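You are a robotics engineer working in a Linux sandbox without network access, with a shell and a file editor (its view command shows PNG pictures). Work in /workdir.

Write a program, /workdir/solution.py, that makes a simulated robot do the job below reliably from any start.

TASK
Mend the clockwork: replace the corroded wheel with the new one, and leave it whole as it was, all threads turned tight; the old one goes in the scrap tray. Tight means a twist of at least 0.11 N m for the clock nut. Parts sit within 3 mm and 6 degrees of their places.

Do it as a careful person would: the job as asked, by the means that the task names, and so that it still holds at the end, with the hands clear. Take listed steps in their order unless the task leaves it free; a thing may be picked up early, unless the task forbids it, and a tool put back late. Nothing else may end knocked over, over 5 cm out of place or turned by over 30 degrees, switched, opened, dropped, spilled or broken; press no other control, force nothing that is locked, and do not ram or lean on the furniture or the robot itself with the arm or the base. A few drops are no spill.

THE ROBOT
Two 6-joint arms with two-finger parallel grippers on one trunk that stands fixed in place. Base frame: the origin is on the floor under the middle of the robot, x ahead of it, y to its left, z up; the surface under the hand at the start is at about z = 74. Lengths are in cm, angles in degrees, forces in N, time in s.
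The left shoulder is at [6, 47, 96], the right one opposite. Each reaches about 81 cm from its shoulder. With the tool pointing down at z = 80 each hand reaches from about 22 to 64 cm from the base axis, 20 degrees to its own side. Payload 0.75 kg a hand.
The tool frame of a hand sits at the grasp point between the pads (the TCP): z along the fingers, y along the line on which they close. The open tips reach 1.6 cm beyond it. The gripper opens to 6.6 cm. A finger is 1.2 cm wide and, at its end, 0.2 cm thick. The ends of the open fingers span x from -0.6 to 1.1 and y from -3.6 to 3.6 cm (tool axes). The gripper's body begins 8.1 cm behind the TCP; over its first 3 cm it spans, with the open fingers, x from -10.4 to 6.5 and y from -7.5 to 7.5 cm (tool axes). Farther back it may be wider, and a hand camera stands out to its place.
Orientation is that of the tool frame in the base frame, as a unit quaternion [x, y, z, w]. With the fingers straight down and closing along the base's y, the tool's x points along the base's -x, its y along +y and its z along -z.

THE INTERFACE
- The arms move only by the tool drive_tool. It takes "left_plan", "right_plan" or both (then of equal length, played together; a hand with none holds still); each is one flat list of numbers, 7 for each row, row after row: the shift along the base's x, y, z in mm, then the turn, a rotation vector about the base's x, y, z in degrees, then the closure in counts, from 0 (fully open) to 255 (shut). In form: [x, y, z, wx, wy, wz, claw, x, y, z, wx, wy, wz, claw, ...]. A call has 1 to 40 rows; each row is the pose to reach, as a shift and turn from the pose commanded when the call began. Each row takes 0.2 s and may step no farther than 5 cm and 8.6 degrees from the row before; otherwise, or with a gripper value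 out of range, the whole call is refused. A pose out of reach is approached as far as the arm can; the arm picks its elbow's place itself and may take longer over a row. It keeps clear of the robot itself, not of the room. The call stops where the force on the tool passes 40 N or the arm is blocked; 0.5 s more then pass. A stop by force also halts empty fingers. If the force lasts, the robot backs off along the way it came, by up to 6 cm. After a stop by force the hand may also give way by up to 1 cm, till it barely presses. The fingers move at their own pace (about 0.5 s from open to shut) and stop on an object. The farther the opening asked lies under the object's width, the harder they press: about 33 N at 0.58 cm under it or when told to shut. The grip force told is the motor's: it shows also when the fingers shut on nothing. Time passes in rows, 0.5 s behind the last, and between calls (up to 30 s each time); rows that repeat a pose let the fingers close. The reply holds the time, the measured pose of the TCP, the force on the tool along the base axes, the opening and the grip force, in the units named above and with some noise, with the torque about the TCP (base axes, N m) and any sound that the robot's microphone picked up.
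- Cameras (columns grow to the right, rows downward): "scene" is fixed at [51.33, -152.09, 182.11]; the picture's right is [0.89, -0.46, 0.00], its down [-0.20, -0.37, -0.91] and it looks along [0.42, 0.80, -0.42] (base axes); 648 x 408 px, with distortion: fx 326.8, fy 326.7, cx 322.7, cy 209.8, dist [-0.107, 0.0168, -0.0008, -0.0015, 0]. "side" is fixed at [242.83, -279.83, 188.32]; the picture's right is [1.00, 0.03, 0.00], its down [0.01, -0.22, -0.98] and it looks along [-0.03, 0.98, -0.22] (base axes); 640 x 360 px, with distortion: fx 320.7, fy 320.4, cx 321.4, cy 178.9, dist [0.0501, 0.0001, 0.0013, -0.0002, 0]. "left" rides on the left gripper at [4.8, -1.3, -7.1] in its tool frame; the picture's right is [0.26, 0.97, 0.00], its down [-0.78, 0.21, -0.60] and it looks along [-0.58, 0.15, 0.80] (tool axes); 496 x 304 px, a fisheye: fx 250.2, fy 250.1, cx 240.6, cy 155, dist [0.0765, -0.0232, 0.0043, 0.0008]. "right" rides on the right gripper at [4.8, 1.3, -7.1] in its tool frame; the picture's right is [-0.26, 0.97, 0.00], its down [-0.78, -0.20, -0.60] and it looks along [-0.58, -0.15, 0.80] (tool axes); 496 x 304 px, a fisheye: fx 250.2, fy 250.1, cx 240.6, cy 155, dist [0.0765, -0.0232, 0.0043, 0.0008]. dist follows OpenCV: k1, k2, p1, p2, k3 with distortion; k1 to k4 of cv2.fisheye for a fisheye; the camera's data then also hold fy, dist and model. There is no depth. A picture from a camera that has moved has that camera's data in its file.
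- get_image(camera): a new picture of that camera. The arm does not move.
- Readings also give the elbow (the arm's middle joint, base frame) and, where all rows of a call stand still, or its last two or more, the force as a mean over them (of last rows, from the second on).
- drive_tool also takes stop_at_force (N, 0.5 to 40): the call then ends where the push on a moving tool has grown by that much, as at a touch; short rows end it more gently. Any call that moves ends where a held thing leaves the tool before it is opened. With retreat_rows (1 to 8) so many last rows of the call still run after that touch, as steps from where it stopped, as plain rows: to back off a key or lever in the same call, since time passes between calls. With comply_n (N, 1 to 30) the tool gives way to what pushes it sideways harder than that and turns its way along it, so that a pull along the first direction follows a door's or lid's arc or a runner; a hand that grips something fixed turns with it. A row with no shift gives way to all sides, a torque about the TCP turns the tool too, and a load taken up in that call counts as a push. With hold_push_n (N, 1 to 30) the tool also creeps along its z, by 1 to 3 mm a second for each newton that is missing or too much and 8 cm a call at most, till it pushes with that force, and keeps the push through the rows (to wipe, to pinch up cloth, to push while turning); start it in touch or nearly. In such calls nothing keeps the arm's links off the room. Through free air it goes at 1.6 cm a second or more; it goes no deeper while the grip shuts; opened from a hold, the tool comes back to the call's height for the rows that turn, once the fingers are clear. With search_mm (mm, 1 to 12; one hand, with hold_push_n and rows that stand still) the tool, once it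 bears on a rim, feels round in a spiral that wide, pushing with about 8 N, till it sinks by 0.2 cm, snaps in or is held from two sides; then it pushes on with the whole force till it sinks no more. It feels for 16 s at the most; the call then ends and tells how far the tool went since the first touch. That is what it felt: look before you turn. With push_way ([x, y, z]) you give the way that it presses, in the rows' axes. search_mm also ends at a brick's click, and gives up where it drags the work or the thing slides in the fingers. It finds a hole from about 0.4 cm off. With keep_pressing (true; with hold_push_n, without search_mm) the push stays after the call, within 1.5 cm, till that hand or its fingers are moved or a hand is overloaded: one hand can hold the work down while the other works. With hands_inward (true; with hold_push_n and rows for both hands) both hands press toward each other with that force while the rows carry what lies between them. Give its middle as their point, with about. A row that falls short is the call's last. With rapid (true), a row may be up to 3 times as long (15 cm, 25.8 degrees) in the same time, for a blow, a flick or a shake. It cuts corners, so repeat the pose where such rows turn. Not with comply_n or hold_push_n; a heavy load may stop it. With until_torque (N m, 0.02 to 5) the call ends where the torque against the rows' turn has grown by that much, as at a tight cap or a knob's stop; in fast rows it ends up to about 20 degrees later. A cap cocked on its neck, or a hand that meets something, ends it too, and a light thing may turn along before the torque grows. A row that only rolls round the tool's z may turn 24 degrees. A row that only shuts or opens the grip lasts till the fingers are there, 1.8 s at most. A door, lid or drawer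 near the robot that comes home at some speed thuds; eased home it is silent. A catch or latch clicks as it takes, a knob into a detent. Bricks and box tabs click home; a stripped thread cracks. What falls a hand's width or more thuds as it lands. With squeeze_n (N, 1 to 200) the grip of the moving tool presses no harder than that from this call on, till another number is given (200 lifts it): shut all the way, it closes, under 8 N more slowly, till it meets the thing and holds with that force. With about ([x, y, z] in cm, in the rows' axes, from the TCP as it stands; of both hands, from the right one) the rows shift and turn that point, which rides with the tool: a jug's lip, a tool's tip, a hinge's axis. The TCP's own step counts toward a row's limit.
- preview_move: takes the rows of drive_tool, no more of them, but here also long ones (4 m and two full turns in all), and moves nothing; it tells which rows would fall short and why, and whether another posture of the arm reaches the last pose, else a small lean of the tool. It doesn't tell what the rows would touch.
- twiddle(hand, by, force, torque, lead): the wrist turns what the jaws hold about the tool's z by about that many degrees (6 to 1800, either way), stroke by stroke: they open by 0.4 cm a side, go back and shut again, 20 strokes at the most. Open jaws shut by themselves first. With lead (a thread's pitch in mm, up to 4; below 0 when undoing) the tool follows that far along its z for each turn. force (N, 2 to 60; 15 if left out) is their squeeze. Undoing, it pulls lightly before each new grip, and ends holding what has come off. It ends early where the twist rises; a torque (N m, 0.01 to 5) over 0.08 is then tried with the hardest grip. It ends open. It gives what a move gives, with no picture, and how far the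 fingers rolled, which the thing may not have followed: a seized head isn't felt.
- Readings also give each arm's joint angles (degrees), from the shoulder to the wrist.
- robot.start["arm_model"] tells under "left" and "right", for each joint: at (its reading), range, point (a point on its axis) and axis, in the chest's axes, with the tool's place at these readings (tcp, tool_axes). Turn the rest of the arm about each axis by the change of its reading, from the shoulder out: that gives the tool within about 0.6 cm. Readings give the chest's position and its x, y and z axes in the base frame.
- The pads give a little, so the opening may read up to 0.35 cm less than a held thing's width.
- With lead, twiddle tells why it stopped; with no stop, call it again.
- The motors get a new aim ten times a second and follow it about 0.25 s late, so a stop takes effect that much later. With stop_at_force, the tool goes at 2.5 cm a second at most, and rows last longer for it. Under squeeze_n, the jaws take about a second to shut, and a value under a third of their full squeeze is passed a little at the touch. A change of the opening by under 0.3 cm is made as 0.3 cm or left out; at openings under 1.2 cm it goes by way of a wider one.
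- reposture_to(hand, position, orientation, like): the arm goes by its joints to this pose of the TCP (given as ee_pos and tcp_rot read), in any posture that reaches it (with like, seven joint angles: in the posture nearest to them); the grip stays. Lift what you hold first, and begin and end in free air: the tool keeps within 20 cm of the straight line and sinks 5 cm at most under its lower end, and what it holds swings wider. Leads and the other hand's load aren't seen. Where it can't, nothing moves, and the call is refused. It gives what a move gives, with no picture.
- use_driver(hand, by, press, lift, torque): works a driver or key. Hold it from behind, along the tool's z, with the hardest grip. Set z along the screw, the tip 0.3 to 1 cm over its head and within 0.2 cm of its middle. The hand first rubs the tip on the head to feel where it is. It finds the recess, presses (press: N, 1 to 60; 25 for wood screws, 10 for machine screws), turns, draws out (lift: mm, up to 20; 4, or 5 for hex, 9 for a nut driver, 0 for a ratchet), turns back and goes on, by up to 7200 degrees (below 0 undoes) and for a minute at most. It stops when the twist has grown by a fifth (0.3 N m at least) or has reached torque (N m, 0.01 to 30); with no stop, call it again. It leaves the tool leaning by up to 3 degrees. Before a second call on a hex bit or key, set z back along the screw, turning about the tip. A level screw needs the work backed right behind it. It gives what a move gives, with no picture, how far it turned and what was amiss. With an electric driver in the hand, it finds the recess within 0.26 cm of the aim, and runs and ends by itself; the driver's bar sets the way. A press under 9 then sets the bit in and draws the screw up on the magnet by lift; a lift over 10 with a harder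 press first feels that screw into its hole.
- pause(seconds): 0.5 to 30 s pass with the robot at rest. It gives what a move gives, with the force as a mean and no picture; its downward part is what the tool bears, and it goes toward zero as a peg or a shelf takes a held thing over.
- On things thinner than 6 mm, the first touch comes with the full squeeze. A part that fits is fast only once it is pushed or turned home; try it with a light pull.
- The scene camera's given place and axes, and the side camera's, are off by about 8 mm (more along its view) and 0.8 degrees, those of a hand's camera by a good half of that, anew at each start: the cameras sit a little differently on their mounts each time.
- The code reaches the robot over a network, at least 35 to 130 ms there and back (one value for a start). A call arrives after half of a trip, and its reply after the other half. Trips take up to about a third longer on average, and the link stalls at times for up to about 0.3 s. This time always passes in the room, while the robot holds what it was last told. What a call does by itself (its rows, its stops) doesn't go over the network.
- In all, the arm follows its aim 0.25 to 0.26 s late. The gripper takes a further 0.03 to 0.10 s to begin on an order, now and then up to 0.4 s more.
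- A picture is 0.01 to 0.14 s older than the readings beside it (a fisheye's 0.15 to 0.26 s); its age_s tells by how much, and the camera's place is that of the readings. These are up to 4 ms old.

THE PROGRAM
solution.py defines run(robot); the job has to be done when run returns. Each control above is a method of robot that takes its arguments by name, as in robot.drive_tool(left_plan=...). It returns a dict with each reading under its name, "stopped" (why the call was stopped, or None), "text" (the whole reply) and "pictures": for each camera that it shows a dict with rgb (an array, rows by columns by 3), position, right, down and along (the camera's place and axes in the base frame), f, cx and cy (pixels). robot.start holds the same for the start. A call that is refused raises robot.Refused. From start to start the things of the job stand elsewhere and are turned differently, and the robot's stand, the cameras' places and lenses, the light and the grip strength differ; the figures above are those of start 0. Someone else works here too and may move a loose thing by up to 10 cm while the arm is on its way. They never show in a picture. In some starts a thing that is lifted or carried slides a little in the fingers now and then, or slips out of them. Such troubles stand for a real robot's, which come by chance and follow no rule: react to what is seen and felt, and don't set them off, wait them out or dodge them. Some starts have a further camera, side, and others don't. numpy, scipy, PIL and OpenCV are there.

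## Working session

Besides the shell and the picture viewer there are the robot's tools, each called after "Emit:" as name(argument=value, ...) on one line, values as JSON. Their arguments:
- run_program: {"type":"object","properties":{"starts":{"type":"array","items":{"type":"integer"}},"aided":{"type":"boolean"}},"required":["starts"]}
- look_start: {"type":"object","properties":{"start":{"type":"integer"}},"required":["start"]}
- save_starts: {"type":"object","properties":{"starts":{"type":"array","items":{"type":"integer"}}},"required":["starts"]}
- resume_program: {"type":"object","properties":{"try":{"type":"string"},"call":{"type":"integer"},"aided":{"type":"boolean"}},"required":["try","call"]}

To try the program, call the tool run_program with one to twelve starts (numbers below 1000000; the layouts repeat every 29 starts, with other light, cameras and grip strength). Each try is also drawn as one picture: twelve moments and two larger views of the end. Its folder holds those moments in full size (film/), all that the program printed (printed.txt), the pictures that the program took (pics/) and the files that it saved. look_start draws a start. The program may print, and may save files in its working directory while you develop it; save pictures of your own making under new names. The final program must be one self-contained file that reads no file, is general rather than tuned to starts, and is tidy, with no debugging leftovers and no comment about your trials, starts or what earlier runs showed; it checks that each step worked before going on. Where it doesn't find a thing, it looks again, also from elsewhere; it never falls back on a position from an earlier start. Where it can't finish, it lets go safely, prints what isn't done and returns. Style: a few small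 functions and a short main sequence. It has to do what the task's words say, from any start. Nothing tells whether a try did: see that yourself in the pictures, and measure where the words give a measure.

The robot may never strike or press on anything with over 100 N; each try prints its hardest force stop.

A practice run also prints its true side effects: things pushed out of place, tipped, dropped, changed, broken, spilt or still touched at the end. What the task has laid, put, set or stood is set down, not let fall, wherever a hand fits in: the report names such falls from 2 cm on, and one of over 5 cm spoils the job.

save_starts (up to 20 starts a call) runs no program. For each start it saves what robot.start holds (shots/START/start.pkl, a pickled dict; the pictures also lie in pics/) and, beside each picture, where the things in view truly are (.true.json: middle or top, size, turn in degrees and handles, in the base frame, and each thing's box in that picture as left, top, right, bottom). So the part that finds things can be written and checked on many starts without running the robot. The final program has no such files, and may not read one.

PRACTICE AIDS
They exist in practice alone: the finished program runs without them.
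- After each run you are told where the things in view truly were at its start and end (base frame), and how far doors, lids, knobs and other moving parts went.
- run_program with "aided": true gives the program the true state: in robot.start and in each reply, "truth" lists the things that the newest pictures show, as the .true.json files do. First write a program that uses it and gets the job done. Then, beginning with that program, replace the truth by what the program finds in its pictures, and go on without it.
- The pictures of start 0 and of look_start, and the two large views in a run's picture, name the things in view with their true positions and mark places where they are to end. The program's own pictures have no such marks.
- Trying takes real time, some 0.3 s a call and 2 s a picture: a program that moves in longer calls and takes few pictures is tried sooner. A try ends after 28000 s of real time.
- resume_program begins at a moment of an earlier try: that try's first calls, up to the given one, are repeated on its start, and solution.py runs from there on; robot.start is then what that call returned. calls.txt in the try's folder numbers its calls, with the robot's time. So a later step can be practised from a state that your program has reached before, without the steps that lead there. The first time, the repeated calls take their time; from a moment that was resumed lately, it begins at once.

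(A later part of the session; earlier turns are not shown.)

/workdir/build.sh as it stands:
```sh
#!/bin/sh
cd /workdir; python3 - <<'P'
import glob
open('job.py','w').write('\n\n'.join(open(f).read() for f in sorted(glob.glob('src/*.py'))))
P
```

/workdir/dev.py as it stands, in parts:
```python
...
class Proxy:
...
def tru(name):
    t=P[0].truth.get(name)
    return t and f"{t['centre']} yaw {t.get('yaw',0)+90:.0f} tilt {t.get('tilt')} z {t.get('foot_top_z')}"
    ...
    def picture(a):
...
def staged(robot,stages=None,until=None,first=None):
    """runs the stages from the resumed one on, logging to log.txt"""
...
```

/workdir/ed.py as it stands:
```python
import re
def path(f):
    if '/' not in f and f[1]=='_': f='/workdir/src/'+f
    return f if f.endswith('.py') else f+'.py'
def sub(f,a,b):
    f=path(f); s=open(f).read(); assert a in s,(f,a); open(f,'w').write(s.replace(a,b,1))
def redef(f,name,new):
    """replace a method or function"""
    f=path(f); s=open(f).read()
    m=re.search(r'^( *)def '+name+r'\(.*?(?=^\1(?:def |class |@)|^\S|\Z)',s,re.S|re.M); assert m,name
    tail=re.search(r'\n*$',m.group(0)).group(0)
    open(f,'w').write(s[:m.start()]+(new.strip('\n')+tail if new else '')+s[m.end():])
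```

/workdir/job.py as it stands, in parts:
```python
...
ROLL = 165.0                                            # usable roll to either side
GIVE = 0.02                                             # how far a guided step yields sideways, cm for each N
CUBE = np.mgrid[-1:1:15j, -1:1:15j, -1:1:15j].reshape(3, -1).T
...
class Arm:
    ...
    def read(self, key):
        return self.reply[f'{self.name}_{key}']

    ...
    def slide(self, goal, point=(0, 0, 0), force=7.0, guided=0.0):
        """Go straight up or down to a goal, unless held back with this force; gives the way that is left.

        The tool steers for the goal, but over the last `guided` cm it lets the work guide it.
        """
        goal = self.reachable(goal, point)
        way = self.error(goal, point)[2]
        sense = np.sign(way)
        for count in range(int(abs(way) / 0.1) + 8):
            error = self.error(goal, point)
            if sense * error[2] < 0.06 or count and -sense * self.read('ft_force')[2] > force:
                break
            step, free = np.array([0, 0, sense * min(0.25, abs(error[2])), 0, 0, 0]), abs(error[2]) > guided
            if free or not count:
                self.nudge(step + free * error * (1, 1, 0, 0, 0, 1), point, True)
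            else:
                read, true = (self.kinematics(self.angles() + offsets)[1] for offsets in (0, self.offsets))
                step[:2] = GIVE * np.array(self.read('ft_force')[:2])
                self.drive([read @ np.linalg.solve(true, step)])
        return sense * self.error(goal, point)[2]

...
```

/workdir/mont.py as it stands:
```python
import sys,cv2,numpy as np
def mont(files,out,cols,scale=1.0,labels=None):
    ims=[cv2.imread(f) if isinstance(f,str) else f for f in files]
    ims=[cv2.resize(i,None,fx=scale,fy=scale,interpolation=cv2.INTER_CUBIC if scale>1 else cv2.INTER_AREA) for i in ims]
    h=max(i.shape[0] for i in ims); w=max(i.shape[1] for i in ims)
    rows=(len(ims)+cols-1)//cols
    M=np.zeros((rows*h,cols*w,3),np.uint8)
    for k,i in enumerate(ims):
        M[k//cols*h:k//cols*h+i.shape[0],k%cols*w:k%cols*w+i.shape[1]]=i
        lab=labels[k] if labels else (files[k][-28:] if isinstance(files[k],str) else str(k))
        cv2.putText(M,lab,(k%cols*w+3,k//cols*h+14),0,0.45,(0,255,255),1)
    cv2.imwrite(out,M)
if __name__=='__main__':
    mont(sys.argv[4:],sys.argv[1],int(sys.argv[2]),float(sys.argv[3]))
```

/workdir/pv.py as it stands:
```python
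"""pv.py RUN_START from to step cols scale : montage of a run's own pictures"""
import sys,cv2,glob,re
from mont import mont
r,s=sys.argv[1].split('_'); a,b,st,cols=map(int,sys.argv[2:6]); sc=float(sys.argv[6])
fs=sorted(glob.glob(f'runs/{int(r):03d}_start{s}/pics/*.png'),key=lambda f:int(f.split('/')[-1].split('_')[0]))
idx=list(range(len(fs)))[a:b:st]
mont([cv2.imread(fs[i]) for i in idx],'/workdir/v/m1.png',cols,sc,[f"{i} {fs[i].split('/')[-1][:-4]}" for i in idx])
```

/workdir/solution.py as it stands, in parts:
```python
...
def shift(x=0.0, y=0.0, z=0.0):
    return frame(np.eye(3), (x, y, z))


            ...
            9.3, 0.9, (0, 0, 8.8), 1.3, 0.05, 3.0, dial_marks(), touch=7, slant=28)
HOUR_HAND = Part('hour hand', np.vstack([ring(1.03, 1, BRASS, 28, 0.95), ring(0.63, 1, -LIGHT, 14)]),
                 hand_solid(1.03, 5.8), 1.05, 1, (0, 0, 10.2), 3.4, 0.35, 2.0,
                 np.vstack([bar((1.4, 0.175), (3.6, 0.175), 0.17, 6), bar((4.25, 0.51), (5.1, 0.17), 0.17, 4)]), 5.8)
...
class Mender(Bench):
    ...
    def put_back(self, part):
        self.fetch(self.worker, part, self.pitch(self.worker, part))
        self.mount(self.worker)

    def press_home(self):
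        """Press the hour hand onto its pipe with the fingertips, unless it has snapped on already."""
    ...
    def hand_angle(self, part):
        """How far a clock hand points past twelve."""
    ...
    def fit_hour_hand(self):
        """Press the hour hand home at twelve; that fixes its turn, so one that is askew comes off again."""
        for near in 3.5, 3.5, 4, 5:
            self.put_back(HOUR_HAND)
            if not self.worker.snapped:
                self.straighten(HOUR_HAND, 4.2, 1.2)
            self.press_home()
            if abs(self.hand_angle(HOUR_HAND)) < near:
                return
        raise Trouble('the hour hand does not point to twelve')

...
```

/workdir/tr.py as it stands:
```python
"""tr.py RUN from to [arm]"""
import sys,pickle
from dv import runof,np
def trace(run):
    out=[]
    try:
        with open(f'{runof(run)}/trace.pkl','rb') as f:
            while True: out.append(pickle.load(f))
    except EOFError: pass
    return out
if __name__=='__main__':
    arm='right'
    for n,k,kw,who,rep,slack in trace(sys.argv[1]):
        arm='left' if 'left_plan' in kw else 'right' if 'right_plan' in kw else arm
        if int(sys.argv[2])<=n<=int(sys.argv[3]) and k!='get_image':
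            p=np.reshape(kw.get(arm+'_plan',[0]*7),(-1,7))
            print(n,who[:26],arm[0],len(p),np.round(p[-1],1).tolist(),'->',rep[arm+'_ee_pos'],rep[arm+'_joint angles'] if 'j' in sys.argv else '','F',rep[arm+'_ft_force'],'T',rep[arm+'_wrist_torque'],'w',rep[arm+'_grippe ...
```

```bash
cd /workdir && python3 tr.py 79_153 10 52 | grep -v 'servo\|travel' | cut -c1-190; python3 tr.py 79_153 143 160 | cut -c1-190
```

```text
10 drive<nudge<slide r 1 [2.6, 2.6, 6.3, -0.0, 0.0, -0.0, 255.0] -> [44.55, -8.84, 86.32]  F [-5.8, -4.4, -1.9] T [0.07, -0.07, -0.05] w 1.99 23.0 
11 drive<slide<draw_up r 1 [-0.0, -0.0, 2.5, 0.0, 0.0, 0.0, 255.0] -> [44.55, -8.84, 86.32]  F [-5.9, -4.5, -4.5] T [0.08, -0.11, -0.03] w 1.99 22.8 
12 drive<slide<draw_up r 1 [-0.0, -0.0, 2.5, 0.0, 0.0, 0.0, 255.0] -> [44.55, -8.84, 86.32]  F [-5.2, -3.8, -7.4] T [0.08, -0.08, -0.07] w 1.99 22.6 
13 drive<slide<draw_up r 1 [-0.0, -0.0, 2.5, 0.0, 0.0, 0.0, 255.0] -> [44.54, -8.84, 86.32]  F [-4.1, -2.0, -9.9] T [0.14, -0.16, -0.01] w 1.99 22.4 
14 drive<slide<draw_up r 1 [-0.0, -0.0, 2.5, 0.0, 0.0, 0.0, 255.0] -> [44.54, -8.84, 86.32]  F [-2.9, -1.2, -9.9] T [0.13, -0.14, -0.04] w 1.99 23.0 
15 drive<slide<draw_up r 1 [-0.0, -0.0, 2.5, 0.0, 0.0, 0.0, 255.0] -> [44.5, -8.88, 86.51]  F [-4.8, -2.5, -12.6] T [0.11, -0.13, -0.01] w 1.99 23.0 
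16 drive<slide<draw_up r 1 [-0.0, -0.0, 2.5, 0.0, 0.0, 0.0, 255.0] -> [44.49, -8.89, 86.59]  F [-4.9, -3.4, -12.6] T [0.13, -0.16, -0.02] w 1.98 23.0 
17 drive<slide<draw_up r 1 [-0.0, -0.0, 2.5, 0.0, 0.0, 0.0, 255.0] -> [44.52, -8.87, 87.06]  F [-0.9, -0.1, -4.8] T [0.02, -0.18, -0.07] w 0.51 21.5 
19 drive<nudge<ease r 1 [-0.2, 0.3, 1.5, -0.0, 0.0, -0.0, 255.0] -> [44.51, -8.87, 87.06]  F [-2.1, -1.0, -6.0] T [0.07, -0.1, -0.14] w 0.55 23.0 
20 drive<grip<let_go r 3 [0.0, 0.0, 0.0, 0.0, 0.0, 0.0, 174.0] -> [44.63, -8.9, 87.26]  F [-1.0, -1.3, -2.5] T [0.04, -0.03, -0.04] w 2.06 0.0 
21 drive<move<let_go r 3 [0.9, 0.9, 44.6, 1.1, -1.1, 0.2, 174.0] -> [44.85, -8.74, 91.43]  F [-0.2, 0.6, -1.6] T [0.08, 0.0, 0.02] w 2.06 0.0 
24 drive<grip<take_hold r 3 [0.0, 0.0, 0.0, 0.0, 0.0, 0.0, 120.0] -> [44.56, -8.65, 88.79]  F [3.0, 2.4, 0.9] T [0.05, -0.01, 0.02] w 3.45 0.1 
27 drive<nudge<slide r 1 [5.1, -4.1, -2.5, 0.0, -0.0, 1.0, 120.0] -> [44.72, -8.86, 86.27]  F [-5.7, -5.8, 0.2] T [-0.04, 0.04, -0.05] w 3.45 0.0 
28 drive<nudge<slide r 1 [-6.5, 3.1, 0.3, -0.0, 0.0, -0.2, 120.0] -> [44.67, -8.76, 86.19]  F [3.3, 2.1, 0.9] T [-0.08, 0.01, 0.01] w 3.45 0.1 
29 drive<nudge<slide r 1 [0.1, -1.1, -2.3, -0.0, 0.0, -0.3, 120.0] -> [44.6, -8.81, 85.9]  F [3.5, 2.1, 1.2] T [-0.04, 0.01, 0.05] w 3.45 0.0 
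30 drive<nudge<slide r 1 [6.2, -2.6, -5.4, 0.0, -0.0, 0.4, 120.0] -> [44.88, -8.93, 85.72]  F [-3.1, -3.7, 0.5] T [0.04, 0.01, -0.04] w 3.45 0.0 
31 drive<nudge<slide r 1 [-6.2, 5.5, 1.9, 0.0, -0.0, 0.9, 120.0] -> [44.6, -8.65, 85.66]  F [0.0, 0.3, 0.8] T [-0.05, 0.03, -0.09] w 3.45 0.1 
32 drive<nudge<slide r 1 [4.9, -5.6, 0.3, -0.0, 0.0, -1.5, 120.0] -> [44.67, -8.84, 85.67]  F [-1.0, -1.7, 0.8] T [0.01, -0.01, 0.02] w 3.45 0.0 
33 drive<nudge<slide r 1 [-2.4, 6.4, -1.4, -0.0, 0.0, -0.0, 120.0] -> [44.69, -8.73, 85.6]  F [-5.1, -5.6, 0.2] T [0.03, -0.01, 0.06] w 3.45 0.1 
34 drive<grip<grab r 3 [0.0, 0.0, 0.0, 0.0, 0.0, 0.0, 255.0] -> [44.71, -8.71, 85.6]  F [-2.0, -3.0, -0.1] T [0.04, 0.09, 0.03] w 1.99 23.1 
35 drive<nudge<slide r 1 [0.4, 0.1, 4.0, -0.0, 0.0, -0.0, 255.0] -> [44.71, -8.71, 85.6]  F [-3.7, -4.1, -2.5] T [0.13, -0.01, 0.03] w 1.99 23.3 
36 drive<slide<draw_up r 1 [-0.8, -0.8, 2.5, 0.0, 0.0, 0.0, 255.0] -> [44.7, -8.71, 85.6]  F [-1.4, -1.7, -2.6] T [0.13, -0.04, -0.02] w 1.99 23.4 
37 drive<slide<draw_up r 1 [-0.3, -0.3, 2.5, 0.0, 0.0, 0.0, 255.0] -> [44.7, -8.72, 85.61]  F [-1.2, -1.4, -5.6] T [0.17, -0.08, 0.01] w 1.99 23.2 
38 drive<slide<draw_up r 1 [-0.3, -0.3, 2.5, 0.0, 0.0, 0.0, 255.0] -> [44.69, -8.72, 85.61]  F [1.2, 1.7, -6.6] T [0.2, -0.15, 0.02] w 1.99 22.7 
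39 drive<slide<draw_up r 1 [0.2, 0.3, 2.5, 0.0, 0.0, 0.0, 255.0] -> [44.66, -8.75, 85.68]  F [-1.4, -0.6, -11.6] T [0.16, -0.15, 0.03] w 1.99 23.1 
40 drive<slide<draw_up r 1 [-0.3, -0.1, 2.5, 0.0, 0.0, 0.0, 255.0] -> [44.63, -8.77, 85.73]  F [1.1, -0.4, -11.4] T [0.21, -0.14, 0.02] w 1.99 23.3 
41 drive<slide<draw_up r 1 [0.2, -0.1, 2.5, 0.0, 0.0, 0.0, 255.0] -> [44.59, -8.79, 85.82]  F [0.6, 0.7, -11.9] T [0.15, -0.17, 0.01] w 1.99 22.9 
42 drive<slide<draw_up r 1 [0.1, 0.1, 2.5, 0.0, 0.0, 0.0, 255.0] -> [44.52, -8.84, 86.01]  F [-0.6, -1.5, -13.4] T [0.18, -0.12, -0.02] w 1.99 23.3 
43 drive<slide<draw_up r 1 [-0.1, -0.3, 2.5, 0.0, 0.0, 0.0, 255.0] -> [44.51, -8.85, 86.03]  F [0.6, 0.7, -12.3] T [0.15, -0.1, 0.02] w 1.99 23.0 
44 drive<slide<draw_up r 1 [0.1, 0.1, 2.5, 0.0, 0.0, 0.0, 255.0] -> [44.48, -8.91, 86.17]  F [0.2, 0.5, -13.8] T [0.16, -0.11, 0.04] w 1.99 23.1 
45 drive<slide<draw_up r 1 [0.0, 0.1, 2.5, 0.0, 0.0, 0.0, 255.0] -> [44.41, -8.95, 86.36]  F [-1.5, -1.3, -13.6] T [0.13, -0.06, 0.05] w 1.99 22.9 
46 drive<slide<draw_up r 1 [-0.3, -0.3, 2.5, 0.0, 0.0, 0.0, 255.0] -> [44.39, -8.96, 86.41]  F [1.1, 0.9, -14.2] T [0.18, -0.11, 0.03] w 1.99 22.9 
47 drive<slide<draw_up r 1 [0.2, 0.2, 2.5, 0.0, 0.0, 0.0, 255.0] -> [44.36, -9.02, 86.65]  F [-1.0, -0.6, -14.6] T [0.15, -0.06, 0.05] w 1.99 23.5 
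48 drive<slide<draw_up r 1 [-0.2, -0.1, 2.5, 0.0, 0.0, 0.0, 255.0] -> [44.4, -8.95, 87.17]  F [2.1, 1.5, -8.3] T [0.12, 0.04, 0.09] w 0.54 23.2 
50 drive<nudge<ease r 1 [0.2, -0.1, 1.5, -0.0, 0.0, -0.0, 255.0] -> [44.4, -8.95, 87.17]  F [-0.2, -1.6, -11.8] T [0.15, -0.08, 0.03] w 0.55 23.0 
51 drive<grip<let_go r 3 [0.0, 0.0, 0.0, 0.0, 0.0, 0.0, 174.0] -> [44.48, -8.87, 87.89]  F [0.5, -0.3, -1.9] T [0.0, -0.05, 0.04] w 2.06 0.1 
52 drive<move<let_go r 3 [0.8, 0.9, 42.8, 1.0, -1.0, 0.2, 174.0] -> [44.67, -8.67, 92.21]  F [-0.3, -0.2, -2.5] T [-0.03, -0.05, 0.02] w 2.06 0.1 
143 drive<nudge<slide r 1 [0.3, -0.0, -2.5, -0.0, 0.0, -0.0, 120.0] -> [44.63, -8.81, 86.57]  F [-0.5, 0.5, 0.3] T [-0.05, 0.04, -0.02] w 3.45 0.1 
144 drive<nudge<slide r 1 [0.2, -0.0, -2.5, -0.0, 0.0, -0.8, 120.0] -> [44.63, -8.9, 86.16]  F [-2.9, -1.6, 0.7] T [0.05, 0.0, 0.05] w 3.45 0.1 
145 drive<grip<grab r 3 [0.0, 0.0, 0.0, 0.0, 0.0, 0.0, 255.0] -> [44.56, -8.86, 86.15]  F [-1.6, -0.7, 2.4] T [0.01, 0.05, -0.02] w 1.99 23.6 
146 drive<roll<attempt r 2 [0.0, 0.0, 0.0, -0.2, 0.3, -10.0, 255.0] -> [44.71, -8.85, 86.13]  F [3.4, 3.7, 7.2] T [-0.08, 0.04, 0.1] w 1.96 23.1 
147 drive<roll<attempt r 2 [0.0, 0.0, 0.0, 0.2, -0.3, 10.0, 255.0] -> [44.64, -8.81, 86.12]  F [-0.5, 1.7, 0.5] T [-0.02, 0.03, -0.23] w 1.99 23.1 
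148 drive<nudge<slide r 1 [2.0, 2.3, 6.3, -0.0, 0.0, -0.0, 255.0] -> [44.63, -8.8, 86.12]  F [-4.1, -2.3, -5.0] T [0.11, -0.12, -0.12] w 1.99 23.3 
149 drive<slide<draw_up r 1 [-0.8, -0.5, 2.5, 0.0, 0.0, 0.0, 255.0] -> [44.63, -8.8, 86.13]  F [-3.5, -1.3, -7.1] T [0.12, -0.18, -0.11] w 1.99 23.1 
150 drive<slide<draw_up r 1 [-0.7, -0.3, 2.5, 0.0, 0.0, 0.0, 255.0] -> [44.63, -8.8, 86.13]  F [1.8, 1.5, -6.4] T [0.14, -0.12, -0.05] w 1.99 23.0 
151 drive<slide<draw_up r 1 [0.3, 0.3, 2.5, 0.0, 0.0, 0.0, 255.0] -> [44.61, -8.81, 86.18]  F [-2.5, 0.4, -11.1] T [0.17, -0.19, -0.06] w 1.99 22.6 
152 drive<slide<draw_up r 1 [-0.5, 0.1, 2.5, 0.0, 0.0, 0.0, 255.0] -> [44.57, -8.83, 86.24]  F [-0.2, 1.1, -12.2] T [0.18, -0.15, -0.04] w 1.99 23.4 
153 drive<slide<draw_up r 1 [-0.1, 0.2, 2.5, 0.0, 0.0, 0.0, 255.0] -> [44.54, -8.86, 86.32]  F [0.5, 2.9, -11.1] T [0.17, -0.2, -0.06] w 1.99 23.1 
154 drive<slide<draw_up r 1 [0.1, 0.6, 2.5, 0.0, 0.0, 0.0, 255.0] -> [44.44, -8.92, 86.56]  F [-3.3, -1.8, -12.5] T [0.11, -0.14, -0.04] w 1.99 23.0 
155 drive<slide<draw_up r 1 [-0.7, -0.4, 2.5, 0.0, 0.0, 0.0, 255.0] -> [44.42, -8.94, 86.6]  F [-1.4, 0.1, -13.0] T [0.12, -0.17, -0.05] w 1.99 23.0 
156 drive<slide<draw_up r 1 [-0.3, 0.0, 2.5, 0.0, 0.0, 0.0, 255.0] -> [44.42, -8.97, 86.65]  F [0.7, 1.7, -12.6] T [0.18, -0.15, -0.02] w 1.99 23.1 
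157 drive<slide<draw_up r 1 [0.1, 0.3, 2.5, 0.0, 0.0, 0.0, 255.0] -> [44.34, -9.04, 87.09]  F [1.6, 2.4, -7.3] T [0.02, -0.06, 0.1] w 0.53 23.3 
159 drive<nudge<ease r 1 [-0.1, 0.1, 1.0, -0.0, 0.0, -0.0, 255.0] -> [44.34, -9.03, 87.1]  F [-3.4, -2.5, -14.0] T [0.09, -0.12, 0.08] w 0.55 23.7 
160 drive<grip<let_go r 3 [0.0, 0.0, 0.0, 0.0, 0.0, 0.0, 174.0] -> [44.41, -8.98, 87.59]  F [-1.0, -0.7, -1.8] T [0.04, -0.03, -0.04] w 2.06 0.1 
```

```bash
cd /workdir && python3 - <<'P'
from ed import *
sub('g_work',"for near in 3.5, 3.5, 4, 5:","for near in 4.5, 4.5, 4.5, 5:")
P
./build.sh
cat > x11.py <<'P'
import sys; sys.path.insert(0,'/workdir')
from dev import *
def trial(b):
    a=b.worker; see=b.see_clock
    b.put_back(HOUR_HAND); a.picture(); print('## mounted snapped',a.snapped,tru('hour hand'))
    off=(0,0.28)
    def s(arm):
        v=see(arm); b.clock=b.clock@shift(*off); return v
    b.see_clock=s; b.press_home(); del b.see_clock
    print('## off',off,'snapped',a.snapped,'angle',b.hand_angle(HOUR_HAND),tru('hour hand'))
def run(robot): LIMIT[0]=900; staged(robot,stages=[('x',None)]*5+[('trial',trial)])
P
cp x11.py solution.py
```

```text
(no output)
```

Emit:
resume_program(try="074_start153", call=684, aided=true)

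```text
start 153: the program ran to its end; ended at 916 s after 91 calls; force stops 0; side effects: none; picture: runs/080_start153/film.png
truly, at the start (base frame, cm): clock movement middle [44.3, -8.8, 80.8], turned -47.0 degrees; hour wheel middle [44.3, -8.8, 83.3], turned -47.0 degrees; new wheel middle [52.7, 19.6, 74.9], turned 127.0 degrees; dial ring middle [44.8, -8.3, 83.2], turned -47.0 degrees; minute hand middle [46.7, -6.5, 85.8], turned -47.0 degrees; hour hand middle [46.0, -7.2, 84.7], turned -47.0 degrees; clock nut middle [44.3, -8.8, 87.1], turned -47.0 degrees; corroded wheel middle [40.1, -8.6, 81.7], turned -47.0 degrees; scrap tray top [52.0, -46.0, 74.4], turned -90.0 degrees; scrap tray middle [52.0, -46.0, 75.2], turned -90.0 degrees
truly, at the end (base frame, cm): clock movement middle [44.3, -8.8, 80.8], turned -47.0 degrees; hour wheel middle [44.3, -8.7, 83.3], turned -46.0 degrees; new wheel middle [40.1, -8.6, 81.7], turned 94.0 degrees; dial ring middle [44.8, -8.3, 83.2], turned -47.0 degrees; minute hand middle [50.2, -26.7, 74.5], turned -72.0 degrees; hour hand middle [46.0, -7.2, 84.7], turned -49.0 degrees; clock nut middle [39.8, -43.8, 74.7], turned -53.0 degrees; corroded wheel middle [52.2, -46.2, 75.3], turned 47.0 degrees; scrap tray top [52.0, -46.0, 74.4], turned -90.0 degrees; leaflet middle [72.0, -34.9, 87.3], turned -90.0 degrees; leaflet middle [74.1, 14.5, 87.3], turned 90.0 degrees; scrap tray middle [52.0, -46.0, 75.2], turned -90.0 degrees
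done trial  lost [] calls 91 pics 9 real 132
```

```bash
cd /workdir && cp old/solution_073.py solution.py; d=$(ls -d runs/*start153 | tail -1); echo $d; grep -E '##|slide (press_home|mount)|servo press|heard|see_clock<(press|hover<press)' $d/log.txt | cut -c1-250
```

```text
runs/080_start153
    slide mount<put_back<attempt 13 calls left 2.24 err [-0.3  -0.3  -2.24 -1.28  0.72 -0.36] z/F 0.00/-0 -0.49/0 -0.54/0 -0.55/-0 -0.55/-0 -0.55/1 -0.80/1 -0.91/1 -0.96/0 -1.15/2 -1.40/1 -1.66/2 -1.77/5
    slide mount<put_back<attempt 2 calls left 1.06 err [-0.2  -0.22 -1.06 -1.34  0.81 -0.43] z/F 0.00/4 -0.02/8
## mounted snapped False [46.0, -7.3, 84.8] yaw 41 tilt 0 z [84.3, 85.3]
  [6] fit see_clock<hover<press_home share 0.96 at [44.75 -8.9  73.94] yaw 43.1 tilt 0.0 moved [ 0.    0.   -0.06  0.03  0.02 -0.03]
    servo press_home<attempt 2 calls ok None err [-0.03  0.09 -0.06 -0.36  0.02  0.08]
  [7] fit see_clock<press_home<attempt share 0.93 at [44.77 -8.89 73.97] yaw 43.1 tilt 0.0 moved [ 0.21 -0.19 -0.03  0.01  0.02  0.03]
    servo press_home<attempt 3 calls ok None err [-0.    0.03 -0.15 -0.36  0.28  0.1 ]
    slide press_home<attempt 12 calls left 0.84 err [-0.32 -0.29 -0.84 -1.48  1.8  -0.1 ] z/F 0.00/0 -0.13/-0 -0.44/0 -0.66/1 -0.68/1 -0.71/0 -0.70/2 -0.76/2 -0.97/2 -1.10/8 -1.11/7 -1.12/12
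    slide press_home<attempt 3 calls left 0.82 err [-0.32 -0.28 -0.82 -2.16  2.26 -0.03] z/F 0.00/15 -0.01/16 -0.01/18
   >> drive_tool heard: snap
    slide press_home<attempt 3 calls left 0.81 err [-0.29 -0.25 -0.81 -2.55  2.6  -0.05] z/F 0.00/22 0.00/24 -0.01/27
## off (0, 0.28) snapped True angle -1.9722342165907776 [46.0, -7.2, 84.7] yaw 41 tilt 0 z [84.2, 85.2]
```

```bash
cd /workdir && python3 tr.py 80_153 66 86 j | cut -c1-200
```

```text
67 drive<nudge<servo r 1 [-4.3, 5.1, -1.5, -0.0, 0.0, -0.0, 193.0] -> [44.14, -8.73, 88.02] [44.4, 42.7, 0.0, 58.9, 2.0, 78.7, 2.3] F [6.3, 4.5, -0.7] T [-0.03, 0.03, 0.05] w 1.59 0.1 
68 drive<nudge<servo r 1 [5.3, -5.0, -0.8, -0.0, 0.0, -0.0, 193.0] -> [44.26, -8.88, 87.97] [44.2, 42.7, 0.0, 59.0, 2.0, 78.6, 2.1] F [2.7, 1.8, -0.7] T [0.01, 0.03, -0.06] w 1.59 0.0 
69 drive<nudge<servo r 1 [-4.1, 4.7, -1.0, -0.0, 0.0, -0.0, 193.0] -> [44.26, -8.85, 87.97] [44.2, 42.7, 0.0, 59.0, 2.0, 78.5, 2.2] F [2.4, 2.2, 0.0] T [-0.01, 0.07, 0.03] w 1.59 0.1 
70 drive<nudge<slide r 1 [-0.3, 0.0, -4.2, -0.0, 0.0, -0.0, 193.0] -> [44.33, -8.63, 87.96] [44.3, 42.7, 0.0, 59.0, 2.0, 77.9, 2.2] F [3.1, 3.1, 0.0] T [0.01, 0.06, 0.05] w 1.59 0.2 
71 drive<nudge<slide r 1 [3.7, -5.8, 2.3, -0.0, 0.0, -0.0, 193.0] -> [44.34, -8.84, 87.83] [44.1, 42.7, 0.0, 59.3, 2.0, 77.9, 2.1] F [5.1, 4.2, -0.1] T [0.04, -0.03, -0.06] w 1.59 0.0 
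72 drive<nudge<slide r 1 [-4.8, 4.5, -3.1, -0.0, 0.0, -0.1, 193.0] -> [44.21, -8.88, 87.52] [44.2, 42.7, 0.0, 59.9, 2.0, 77.5, 2.2] F [4.6, 5.1, 0.1] T [0.0, 0.04, 0.03] w 1.59 0.0 
73 drive<nudge<slide r 1 [0.1, 0.3, -6.0, -0.0, 0.0, -0.0, 193.0] -> [44.22, -8.76, 87.3] [44.3, 42.7, 0.0, 60.3, 2.0, 76.8, 2.2] F [4.0, 3.6, 0.9] T [0.02, 0.05, 0.01] w 1.59 0.0 
74 drive<slide<press_home r 1 [0.8, 0.7, -2.5, -0.0, -0.0, -0.0, 193.0] -> [44.25, -8.74, 87.28] [44.3, 42.7, 0.0, 60.4, 2.0, 76.4, 2.2] F [2.7, 1.4, 0.7] T [0.0, 0.03, 0.01] w 1.59 0.1 
75 drive<slide<press_home r 1 [0.6, 0.3, -2.5, -0.0, -0.0, -0.0, 193.0] -> [44.34, -8.65, 87.25] [44.3, 42.7, 0.0, 60.5, 2.0, 76.1, 2.2] F [2.0, 0.8, 0.2] T [0.0, 0.05, 0.02] w 1.59 0.1 
76 drive<slide<press_home r 1 [0.4, 0.2, -2.5, -0.0, -0.0, -0.0, 193.0] -> [44.42, -8.61, 87.26] [44.3, 42.7, 0.0, 60.5, 2.0, 75.8, 2.2] F [0.1, 0.1, 1.5] T [0.0, 0.04, 0.0] w 1.59 0.0 
77 drive<slide<press_home r 1 [0.0, 0.0, -2.5, -0.0, -0.0, -0.0, 193.0] -> [44.46, -8.55, 87.2] [44.3, 42.7, 0.0, 60.5, 2.0, 75.6, 2.2] F [0.6, 0.4, 2.2] T [0.01, 0.07, 0.03] w 1.59 0.0 
78 drive<slide<press_home r 1 [0.1, 0.1, -2.5, -0.0, -0.0, -0.0, 193.0] -> [44.49, -8.54, 86.99] [44.3, 42.9, 0.0, 60.5, 2.0, 75.3, 2.2] F [0.7, 0.2, 2.0] T [-0.03, 0.03, 0.0] w 1.59 0.0 
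79 drive<slide<press_home r 1 [0.2, 0.0, -2.5, -0.0, -0.0, -0.0, 193.0] -> [44.55, -8.57, 86.86] [44.3, 42.9, 0.0, 60.7, 1.8, 75.0, 2.2] F [2.6, 0.7, 8.3] T [-0.16, 0.06, -0.01] w 1.6 0.1 
80 drive<slide<press_home r 1 [0.5, 0.1, -2.5, -0.0, -0.0, -0.0, 193.0] -> [44.57, -8.55, 86.85] [44.3, 42.9, 0.0, 60.7, 1.8, 74.9, 2.2] F [-1.8, -2.0, 6.8] T [-0.14, 0.06, 0.05] w 1.6 0.1 
81 drive<slide<press_home r 1 [-0.3, -0.4, -2.5, -0.0, -0.0, -0.0, 193.0] -> [44.59, -8.54, 86.84] [44.3, 42.9, 0.0, 60.8, 1.8, 74.8, 2.2] F [1.1, -0.7, 12.2] T [-0.27, 0.12, 0.0] w 1.6 0.2 
82 drive<nudge<slide r 1 [-0.2, -0.2, -4.1, -0.0, 0.0, -0.0, 193.0] -> [44.59, -8.55, 86.83] [44.3, 42.5, 0.0, 61.5, 1.8, 74.0, 2.2] F [-0.6, -1.2, 15.1] T [-0.31, 0.13, -0.02] w 1.6 0.6 
83 drive<slide<press_home r 1 [-0.1, -0.2, -2.5, -0.0, -0.0, -0.0, 193.0] -> [44.59, -8.55, 86.82] [44.3, 42.5, 0.0, 61.7, 1.8, 73.8, 2.2] F [-0.5, -2.5, 16.2] T [-0.33, 0.13, 0.05] w 1.6 0.3 
84 drive<slide<press_home r 1 [-0.1, -0.5, -2.5, -0.0, -0.0, -0.0, 193.0] -> [44.59, -8.55, 86.82] [44.3, 42.2, 0.0, 62.1, 1.8, 73.3, 2.2] F [-1.9, -0.9, 18.2] T [-0.4, 0.09, -0.02] w 1.6 0.4 
85 drive<nudge<slide r 1 [-0.2, -0.2, -4.2, -0.0, 0.0, -0.0, 193.0] -> [44.6, -8.55, 86.82] [44.3, 42.1, 0.0, 62.3, 1.9, 73.1, 2.2] F [-3.1, -3.2, 22.1] T [-0.44, 0.13, -0.07] w 1.6 0.7 
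86 drive<slide<press_home r 1 [-0.6, -0.6, -2.5, -0.0, -0.0, -0.0, 193.0] -> [44.6, -8.55, 86.82] [44.2, 41.9, 0.0, 62.6, 1.9, 72.7, 2.2] F [-3.3, -3.7, 23.9] T [-0.51, 0.11, -0.1] w 1.6 0.5 
```

```bash
cd /workdir && python3 - <<'P'
from ed import *
sub('d_arm',"step[:2] = GIVE * np.array(self.read('ft_force')[:2])","step[:2] = GIVE * (sense > 0) * np.array(self.read('ft_force')[:2])")
sub('d_arm',"# how far a guided step yields sideways, cm for each N","# how far a step of a pull yields sideways, cm for each N")
sub('d_arm',"""        The tool steers for the goal, but over the last `guided` cm it lets the work guide it.
""","""        The tool steers for the goal, but over the last `guided` cm it lets the work guide it; going up, it also
        yields to side forces there, which would jam the load on its post.
""")
P
./build.sh; awk 'length>120' job.py; python3 -m pyflakes job.py 2>/dev/null; python3 -c "import job"; cp job.py solution.py; cp job.py old/solution_081.py; cp -r src old/src_081
```

```text
(no output)
```

Emit:
run_program(starts=[157,158,159,160,161,162,163,164,165,166,167,168], aided=false)

```text
start 157: the program ran to its end; ended at 1259 s after 1036 calls; force stops 0; side effects: none; picture: runs/081_start157/film.png
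truly, at the start (base frame, cm): clock movement middle [47.6, 6.0, 80.8], turned -98.0 degrees; hour wheel middle [47.6, 6.0, 83.3], turned -98.0 degrees; new wheel middle [55.8, 41.3, 74.9], turned 128.0 degrees; dial ring middle [48.2, 5.9, 83.2], turned -98.0 degrees; corroded wheel middle [45.0, 9.4, 81.7], turned -98.0 degrees; scrap tray top [57.0, -31.0, 74.4], turned -90.0 degrees; scrap tray middle [57.0, -31.0, 75.2], turned -90.0 degrees
truly, at the end (base frame, cm): clock movement middle [47.6, 6.0, 80.8], turned -98.0 degrees; hour wheel middle [47.6, 6.0, 83.3], turned -99.0 degrees; new wheel middle [45.0, 9.4, 81.7], turned 75.0 degrees; dial ring middle [48.2, 5.9, 83.2], turned -99.0 degrees; minute hand middle [50.8, 5.4, 85.8], turned -101.0 degrees; hour hand middle [49.9, 5.7, 84.7], turned -99.0 degrees; clock nut middle [47.6, 6.0, 87.1], turned -97.0 degrees; corroded wheel middle [57.2, -31.2, 75.3], turned -48.0 degrees; scrap tray top [57.0, -31.0, 74.4], turned -90.0 degrees; scrap tray middle [57.0, -31.0, 75.2], turned -90.0 degrees
The clock is mended.

start 158: the program ran to its end; ended at 1258 s after 1083 calls; force stops 0; side effects: none; picture: runs/081_start158/film.png
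truly, at the start (base frame, cm): clock movement middle [47.4, -9.6, 80.8], turned -112.0 degrees; hour wheel middle [47.4, -9.6, 83.3], turned -112.0 degrees; new wheel middle [56.4, 26.1, 74.9], turned -9.0 degrees; dial ring middle [48.0, -9.9, 83.2], turned -112.0 degrees; minute hand middle [50.4, -10.9, 85.8], turned -112.0 degrees; hour hand middle [49.5, -10.5, 84.7], turned -112.0 degrees; clock nut middle [47.4, -9.6, 87.1], turned -112.0 degrees; corroded wheel middle [45.8, -5.8, 81.7], turned -112.0 degrees; scrap tray top [52.0, -46.0, 74.4], turned -90.0 degrees; scrap tray middle [52.0, -46.0, 75.2], turned -90.0 degrees; leaflet middle [70.3, -47.0, 87.3], turned -89.0 degrees
truly, at the end (base frame, cm): clock movement middle [47.4, -9.6, 80.8], turned -112.0 degrees; hour wheel middle [47.4, -9.6, 83.3], turned -120.0 degrees; new wheel middle [45.8, -5.8, 81.7], turned 125.0 degrees; dial ring middle [48.0, -9.9, 83.2], turned -112.0 degrees; minute hand middle [50.4, -11.0, 85.8], turned -114.0 degrees; hour hand middle [49.5, -10.5, 84.7], turned -112.0 degrees; clock nut middle [47.4, -9.6, 87.1], turned -82.0 degrees; corroded wheel middle [52.0, -46.3, 75.3], turned -131.0 degrees; scrap tray top [52.0, -46.0, 74.4], turned -90.0 degrees; scrap tray middle [52.0, -46.0, 75.2], turned -90.0 degrees
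The clock is mended.

start 159: the program ran to its end; ended at 1454 s after 1136 calls; force stops 0; side effects: none; picture: runs/081_start159/film.png
truly, at the start (base frame, cm): clock movement middle [41.1, -1.9, 80.8], turned -89.0 degrees; hour wheel middle [41.1, -1.9, 83.3], turned -89.0 degrees; new wheel middle [50.9, 19.9, 74.9], turned -102.0 degrees; dial ring middle [41.8, -1.9, 83.2], turned -89.0 degrees; minute hand middle [44.4, -1.8, 85.8], turned -89.0 degrees; hour hand middle [43.4, -1.9, 84.7], turned -89.0 degrees; clock nut middle [41.1, -1.9, 87.1], turned -89.0 degrees; corroded wheel middle [38.0, 1.0, 81.7], turned -89.0 degrees; scrap tray top [43.7, -24.1, 74.4], turned -33.0 degrees; scrap tray middle [43.7, -24.1, 75.2], turned -33.0 degrees
truly, at the end (base frame, cm): clock movement middle [41.1, -1.9, 80.8], turned -89.0 degrees; hour wheel middle [41.1, -1.9, 83.3], turned -76.0 degrees; new wheel middle [38.0, 1.0, 81.7], turned -133.0 degrees; dial ring middle [41.8, -1.9, 83.2], turned -89.0 degrees; minute hand middle [44.4, -1.7, 85.8], turned -87.0 degrees; hour hand middle [43.4, -1.8, 84.7], turned -87.0 degrees; clock nut middle [41.1, -1.9, 87.1], turned -67.0 degrees; corroded wheel middle [43.9, -24.1, 75.3], turned 165.0 degrees; scrap tray top [43.8, -24.0, 74.4], turned -33.0 degrees; scrap tray middle [43.8, -24.0, 75.2], turned -33.0 degrees; leaflet middle [66.8, -45.2, 87.3], turned -92.0 degrees
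The clock is mended.

start 160: the program ran to its end; ended at 1289 s after 1116 calls; force stops 0; side effects: none; picture: runs/081_start160/film.png
truly, at the start (base frame, cm): clock movement middle [38.9, 0.6, 80.8], turned -96.0 degrees; hour wheel middle [38.9, 0.6, 83.3], turned -96.0 degrees; new wheel middle [56.7, 13.2, 74.9], turned 162.0 degrees; dial ring middle [39.6, 0.5, 83.2], turned -96.0 degrees; minute hand middle [42.2, 0.3, 85.8], turned -96.0 degrees; hour hand middle [41.2, 0.4, 84.7], turned -96.0 degrees; clock nut middle [38.9, 0.6, 87.1], turned -96.0 degrees; corroded wheel middle [36.2, 3.8, 81.7], turned -96.0 degrees; scrap tray top [52.0, -46.0, 74.4], turned -90.0 degrees
truly, at the end (base frame, cm): clock movement middle [38.9, 0.6, 80.8], turned -96.0 degrees; hour wheel middle [38.9, 0.6, 83.3], turned -107.0 degrees; new wheel middle [36.3, 3.8, 81.7], turned -160.0 degrees; dial ring middle [39.6, 0.5, 83.2], turned -96.0 degrees; minute hand middle [42.2, 0.2, 85.8], turned -98.0 degrees; hour hand middle [41.2, 0.3, 84.7], turned -97.0 degrees; clock nut middle [38.9, 0.6, 87.1], turned -70.0 degrees; corroded wheel middle [52.1, -46.2, 75.3], turned -149.0 degrees; scrap tray top [52.0, -46.0, 74.4], turned -90.0 degrees; scrap tray middle [52.0, -46.0, 75.2], turned -90.0 degrees
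The clock is mended.

start 161: the program ran to its end; ended at 1135 s after 930 calls; force stops 0; side effects: none; picture: runs/081_start161/film.png
truly, at the start (base frame, cm): clock movement middle [43.6, -2.8, 80.8], turned -71.0 degrees; hour wheel middle [43.6, -2.8, 83.3], turned -71.0 degrees; new wheel middle [52.4, 20.5, 74.9], turned 108.0 degrees; dial ring middle [44.2, -2.6, 83.2], turned -71.0 degrees; minute hand middle [46.7, -1.7, 85.8], turned -71.0 degrees; hour hand middle [45.8, -2.0, 84.7], turned -71.0 degrees; clock nut middle [43.6, -2.8, 87.1], turned -71.0 degrees; corroded wheel middle [39.8, -1.0, 81.7], turned -71.0 degrees; scrap tray top [52.0, -36.0, 74.4], turned -90.0 degrees; scrap tray middle [52.0, -36.0, 75.2], turned -90.0 degrees
truly, at the end (base frame, cm): clock movement middle [43.6, -2.8, 80.8], turned -71.0 degrees; hour wheel middle [43.6, -2.8, 83.3], turned -76.0 degrees; new wheel middle [39.8, -0.9, 81.7], turned 157.0 degrees; dial ring middle [44.2, -2.6, 83.2], turned -71.0 degrees; minute hand middle [46.7, -1.7, 85.8], turned -71.0 degrees; hour hand middle [45.7, -2.0, 84.7], turned -69.0 degrees; clock nut middle [43.6, -2.8, 87.1], turned 0.0 degrees; corroded wheel middle [52.2, -36.3, 75.3], turned 46.0 degrees; scrap tray top [52.0, -36.0, 74.4], turned -90.0 degrees; scrap tray middle [52.0, -36.0, 75.2], turned -90.0 degrees
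The clock is mended.

start 162: the program ran to its end; ended at 1138 s after 960 calls; force stops 0; side effects: none; picture: runs/081_start162/film.png
truly, at the start (base frame, cm): clock movement middle [46.5, 9.7, 80.8], turned -116.0 degrees; hour wheel middle [46.5, 9.7, 83.3], turned -116.0 degrees; new wheel middle [35.8, 32.6, 74.9], turned 149.0 degrees; dial ring middle [47.1, 9.4, 83.2], turned -116.0 degrees; minute hand middle [49.5, 8.2, 85.8], turned -116.0 degrees; hour hand middle [48.6, 8.6, 84.7], turned -116.0 degrees; clock nut middle [46.5, 9.7, 87.1], turned -116.0 degrees; corroded wheel middle [45.1, 13.6, 81.7], turned -116.0 degrees; scrap tray top [52.0, -36.0, 74.4], turned -90.0 degrees; scrap tray middle [52.0, -36.0, 75.2], turned -90.0 degrees
truly, at the end (base frame, cm): clock movement middle [46.5, 9.6, 80.8], turned -116.0 degrees; hour wheel middle [46.5, 9.6, 83.3], turned -117.0 degrees; new wheel middle [45.1, 13.6, 81.7], turned 109.0 degrees; dial ring middle [47.1, 9.3, 83.2], turned -116.0 degrees; minute hand middle [49.4, 8.1, 85.8], turned -118.0 degrees; hour hand middle [48.6, 8.6, 84.7], turned -117.0 degrees; clock nut middle [46.5, 9.6, 87.1], turned -101.0 degrees; corroded wheel middle [52.2, -36.3, 75.3], turned -166.0 degrees; scrap tray top [52.0, -36.0, 74.4], turned -90.0 degrees; scrap tray middle [52.0, -36.0, 75.2], turned -90.0 degrees
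The clock is mended.

start 163: the program ran to its end; ended at 1863 s after 1236 calls; force stops 0; side effects: none; picture: runs/081_start163/film.png
truly, at the start (base frame, cm): clock movement middle [42.7, -14.1, 80.8], turned -65.0 degrees; hour wheel middle [42.7, -14.1, 83.3], turned -65.0 degrees; new wheel middle [39.9, 6.8, 74.9], turned 134.0 degrees; dial ring middle [43.4, -13.8, 83.2], turned -65.0 degrees; minute hand middle [45.7, -12.7, 85.8], turned -65.0 degrees; hour hand middle [44.8, -13.1, 84.7], turned -65.0 degrees; clock nut middle [42.7, -14.1, 87.1], turned -65.0 degrees; corroded wheel middle [38.8, -12.7, 81.7], turned -65.0 degrees; scrap tray top [47.0, -41.0, 74.4], turned -90.0 degrees; scrap tray middle [47.0, -41.0, 75.2], turned -90.0 degrees; leaflet middle [69.7, -34.8, 87.3], turned -93.0 degrees
truly, at the end (base frame, cm): clock movement middle [42.7, -14.1, 80.8], turned -65.0 degrees; hour wheel middle [31.5, -55.1, 75.8], turned -116.0 degrees; new wheel middle [34.2, 0.4, 74.9], turned -43.0 degrees; dial ring middle [31.3, -55.7, 74.4], turned -180.0 degrees; minute hand middle [32.6, -34.2, 74.5], turned -74.0 degrees; hour hand middle [28.5, -28.7, 74.5], turned -46.0 degrees; clock nut middle [34.6, -39.1, 74.7], turned -38.0 degrees; corroded wheel middle [46.9, -41.1, 75.3], turned -45.0 degrees; scrap tray top [47.0, -41.0, 74.4], turned -90.0 degrees; scrap tray middle [47.0, -41.0, 75.2], turned -90.0 degrees
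truly, parts that move: wool winder cone turns from 0 (shut) to 360 (open) degrees: 0 at the start, 0 to 0 on the way, 0 at the end
Stopped: the parts keep getting lost. Not done: fit the new wheel; put the front back and tighten the nut; set the minute hand to twelve.

start 164: the program ran to its end; ended at 1127 s after 922 calls; force stops 0; side effects: none; picture: runs/081_start164/film.png
truly, at the start (base frame, cm): clock movement middle [40.5, -9.2, 80.8], turned -86.0 degrees; hour wheel middle [40.5, -9.2, 83.3], turned -86.0 degrees; new wheel middle [40.4, 31.4, 74.9], turned 178.0 degrees; dial ring middle [41.2, -9.1, 83.2], turned -86.0 degrees; minute hand middle [43.8, -8.9, 85.8], turned -86.0 degrees; hour hand middle [42.9, -9.0, 84.7], turned -86.0 degrees; clock nut middle [40.5, -9.2, 87.1], turned -86.0 degrees; corroded wheel middle [37.4, -6.4, 81.7], turned -86.0 degrees; scrap tray top [47.0, -46.0, 74.4], turned -90.0 degrees
truly, at the end (base frame, cm): clock movement middle [40.5, -9.2, 80.8], turned -86.0 degrees; hour wheel middle [40.6, -9.1, 83.3], turned -79.0 degrees; new wheel middle [37.4, -6.4, 81.7], turned 166.0 degrees; dial ring middle [41.2, -9.1, 83.2], turned -86.0 degrees; hour hand middle [42.8, -9.0, 84.7], turned -86.0 degrees; clock nut middle [40.5, -9.2, 87.1], turned -75.0 degrees; corroded wheel middle [47.0, -46.3, 75.3], turned -134.0 degrees; scrap tray top [47.0, -46.0, 74.4], turned -90.0 degrees; scrap tray middle [47.0, -46.0, 75.2], turned -90.0 degrees; leaflet middle [64.3, -48.9, 87.3], turned -89.0 degrees
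The clock is mended.

start 165: the program ran to its end; ended at 1184 s after 993 calls; force stops 0; side effects: none; picture: runs/081_start165/film.png
truly, at the start (base frame, cm): clock movement middle [44.7, -12.4, 80.8], turned -36.0 degrees; hour wheel middle [44.7, -12.4, 83.3], turned -36.0 degrees; new wheel middle [44.1, 19.8, 74.9], turned 92.0 degrees; dial ring middle [45.1, -11.9, 83.2], turned -36.0 degrees; minute hand middle [46.7, -9.8, 85.8], turned -36.0 degrees; hour hand middle [46.1, -10.6, 84.7], turned -36.0 degrees; clock nut middle [44.7, -12.4, 87.1], turned -36.0 degrees; corroded wheel middle [40.5, -13.1, 81.7], turned -36.0 degrees; scrap tray top [52.0, -46.0, 74.4], turned -90.0 degrees
truly, at the end (base frame, cm): clock movement middle [44.7, -12.5, 80.8], turned -36.0 degrees; hour wheel middle [44.7, -12.4, 83.3], turned -41.0 degrees; new wheel middle [40.6, -13.1, 81.7], turned -4.0 degrees; dial ring middle [45.1, -11.9, 83.2], turned -36.0 degrees; minute hand middle [46.6, -9.8, 85.8], turned -36.0 degrees; hour hand middle [46.1, -10.6, 84.7], turned -36.0 degrees; clock nut middle [44.7, -12.5, 87.1], turned -42.0 degrees; corroded wheel middle [52.2, -46.2, 75.3], turned 30.0 degrees; scrap tray top [52.0, -46.0, 74.4], turned -90.0 degrees; scrap tray middle [52.0, -46.0, 75.2], turned -90.0 degrees
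The clock is mended.

start 166: the program ran to its end; ended at 1167 s after 981 calls; force stops 0; side effects: none; picture: runs/081_start166/film.png
truly, at the start (base frame, cm): clock movement middle [40.4, 3.3, 80.8], turned -62.0 degrees; hour wheel middle [40.4, 3.3, 83.3], turned -62.0 degrees; new wheel middle [43.2, 30.7, 74.9], turned 128.0 degrees; dial ring middle [41.0, 3.6, 83.2], turned -62.0 degrees; minute hand middle [43.3, 4.8, 85.8], turned -62.0 degrees; hour hand middle [42.4, 4.4, 84.7], turned -62.0 degrees; clock nut middle [40.4, 3.3, 87.1], turned -62.0 degrees; corroded wheel middle [36.4, 4.5, 81.7], turned -62.0 degrees; scrap tray top [47.0, -41.0, 74.4], turned -90.0 degrees; leaflet middle [68.5, -29.1, 87.3], turned -91.0 degrees; leaflet middle [69.1, 19.5, 87.3], turned 90.0 degrees; scrap tray middle [47.0, -41.0, 75.2], turned -90.0 degrees
truly, at the end (base frame, cm): clock movement middle [40.4, 3.3, 80.8], turned -62.0 degrees; hour wheel middle [40.4, 3.2, 83.3], turned -70.0 degrees; new wheel middle [36.4, 4.5, 81.7], turned 147.0 degrees; dial ring middle [41.0, 3.5, 83.2], turned -62.0 degrees; minute hand middle [43.3, 4.8, 85.8], turned -63.0 degrees; hour hand middle [42.4, 4.3, 84.7], turned -62.0 degrees; clock nut middle [40.4, 3.3, 87.1], turned 47.0 degrees; corroded wheel middle [47.3, -41.1, 75.3], turned -57.0 degrees; scrap tray top [47.0, -41.0, 74.4], turned -90.0 degrees; scrap tray middle [47.0, -41.0, 75.2], turned -90.0 degrees
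The clock is mended.

start 167: the program ran to its end; ended at 1199 s after 991 calls; force stops 0; side effects: none; picture: runs/081_start167/film.png
truly, at the start (base frame, cm): clock movement middle [48.0, 6.4, 80.8], turned -76.0 degrees; hour wheel middle [48.0, 6.4, 83.3], turned -76.0 degrees; new wheel middle [46.8, 33.2, 74.9], turned 125.0 degrees; dial ring middle [48.7, 6.6, 83.2], turned -76.0 degrees; minute hand middle [51.2, 7.2, 85.8], turned -76.0 degrees; hour hand middle [50.3, 7.0, 84.7], turned -76.0 degrees; clock nut middle [48.0, 6.4, 87.1], turned -76.0 degrees; corroded wheel middle [44.5, 8.6, 81.7], turned -76.0 degrees; scrap tray top [59.6, -16.9, 74.4], turned 174.0 degrees
truly, at the end (base frame, cm): clock movement middle [48.0, 6.4, 80.8], turned -76.0 degrees; hour wheel middle [48.1, 6.4, 83.3], turned -74.0 degrees; new wheel middle [44.5, 8.6, 81.7], turned 108.0 degrees; dial ring middle [48.7, 6.6, 83.2], turned -77.0 degrees; minute hand middle [51.3, 7.0, 85.8], turned -79.0 degrees; hour hand middle [50.3, 7.0, 84.7], turned -76.0 degrees; clock nut middle [48.0, 6.4, 87.1], turned -65.0 degrees; corroded wheel middle [59.9, -17.0, 75.3], turned -119.0 degrees; scrap tray top [59.6, -16.9, 74.4], turned 174.0 degrees; scrap tray middle [59.6, -16.9, 75.2], turned 174.0 degrees
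The clock is mended.

start 168: the program ran to its end; ended at 1144 s after 966 calls; force stops 0; side effects: none; picture: runs/081_start168/film.png
truly, at the start (base frame, cm): clock movement middle [48.2, 9.3, 80.8], turned -85.0 degrees; hour wheel middle [48.2, 9.3, 83.3], turned -85.0 degrees; new wheel middle [54.4, 33.5, 74.9], turned -20.0 degrees; dial ring middle [48.8, 9.4, 83.2], turned -85.0 degrees; minute hand middle [51.4, 9.6, 85.8], turned -85.0 degrees; hour hand middle [50.5, 9.5, 84.7], turned -85.0 degrees; clock nut middle [48.2, 9.3, 87.1], turned -85.0 degrees; corroded wheel middle [44.9, 12.0, 81.7], turned -85.0 degrees; scrap tray top [52.0, -36.0, 74.4], turned -90.0 degrees
truly, at the end (base frame, cm): clock movement middle [48.2, 9.3, 80.8], turned -85.0 degrees; hour wheel middle [48.2, 9.3, 83.3], turned -85.0 degrees; new wheel middle [45.0, 12.0, 81.7], turned 29.0 degrees; dial ring middle [48.9, 9.4, 83.2], turned -85.0 degrees; minute hand middle [51.5, 9.5, 85.8], turned -87.0 degrees; hour hand middle [50.5, 9.5, 84.7], turned -86.0 degrees; clock nut middle [48.2, 9.3, 87.1], turned -97.0 degrees; corroded wheel middle [52.1, -36.5, 75.3], turned 165.0 degrees; scrap tray top [52.0, -36.0, 74.4], turned -90.0 degrees; scrap tray middle [52.0, -36.0, 75.2], turned -90.0 degrees
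The clock is mended.
```

```bash
cd /workdir; ls runs/081_start163/pics/*.png | wc -l; python3 pv.py 81_163 50 86 1 6 0.6
```

```text
144
```

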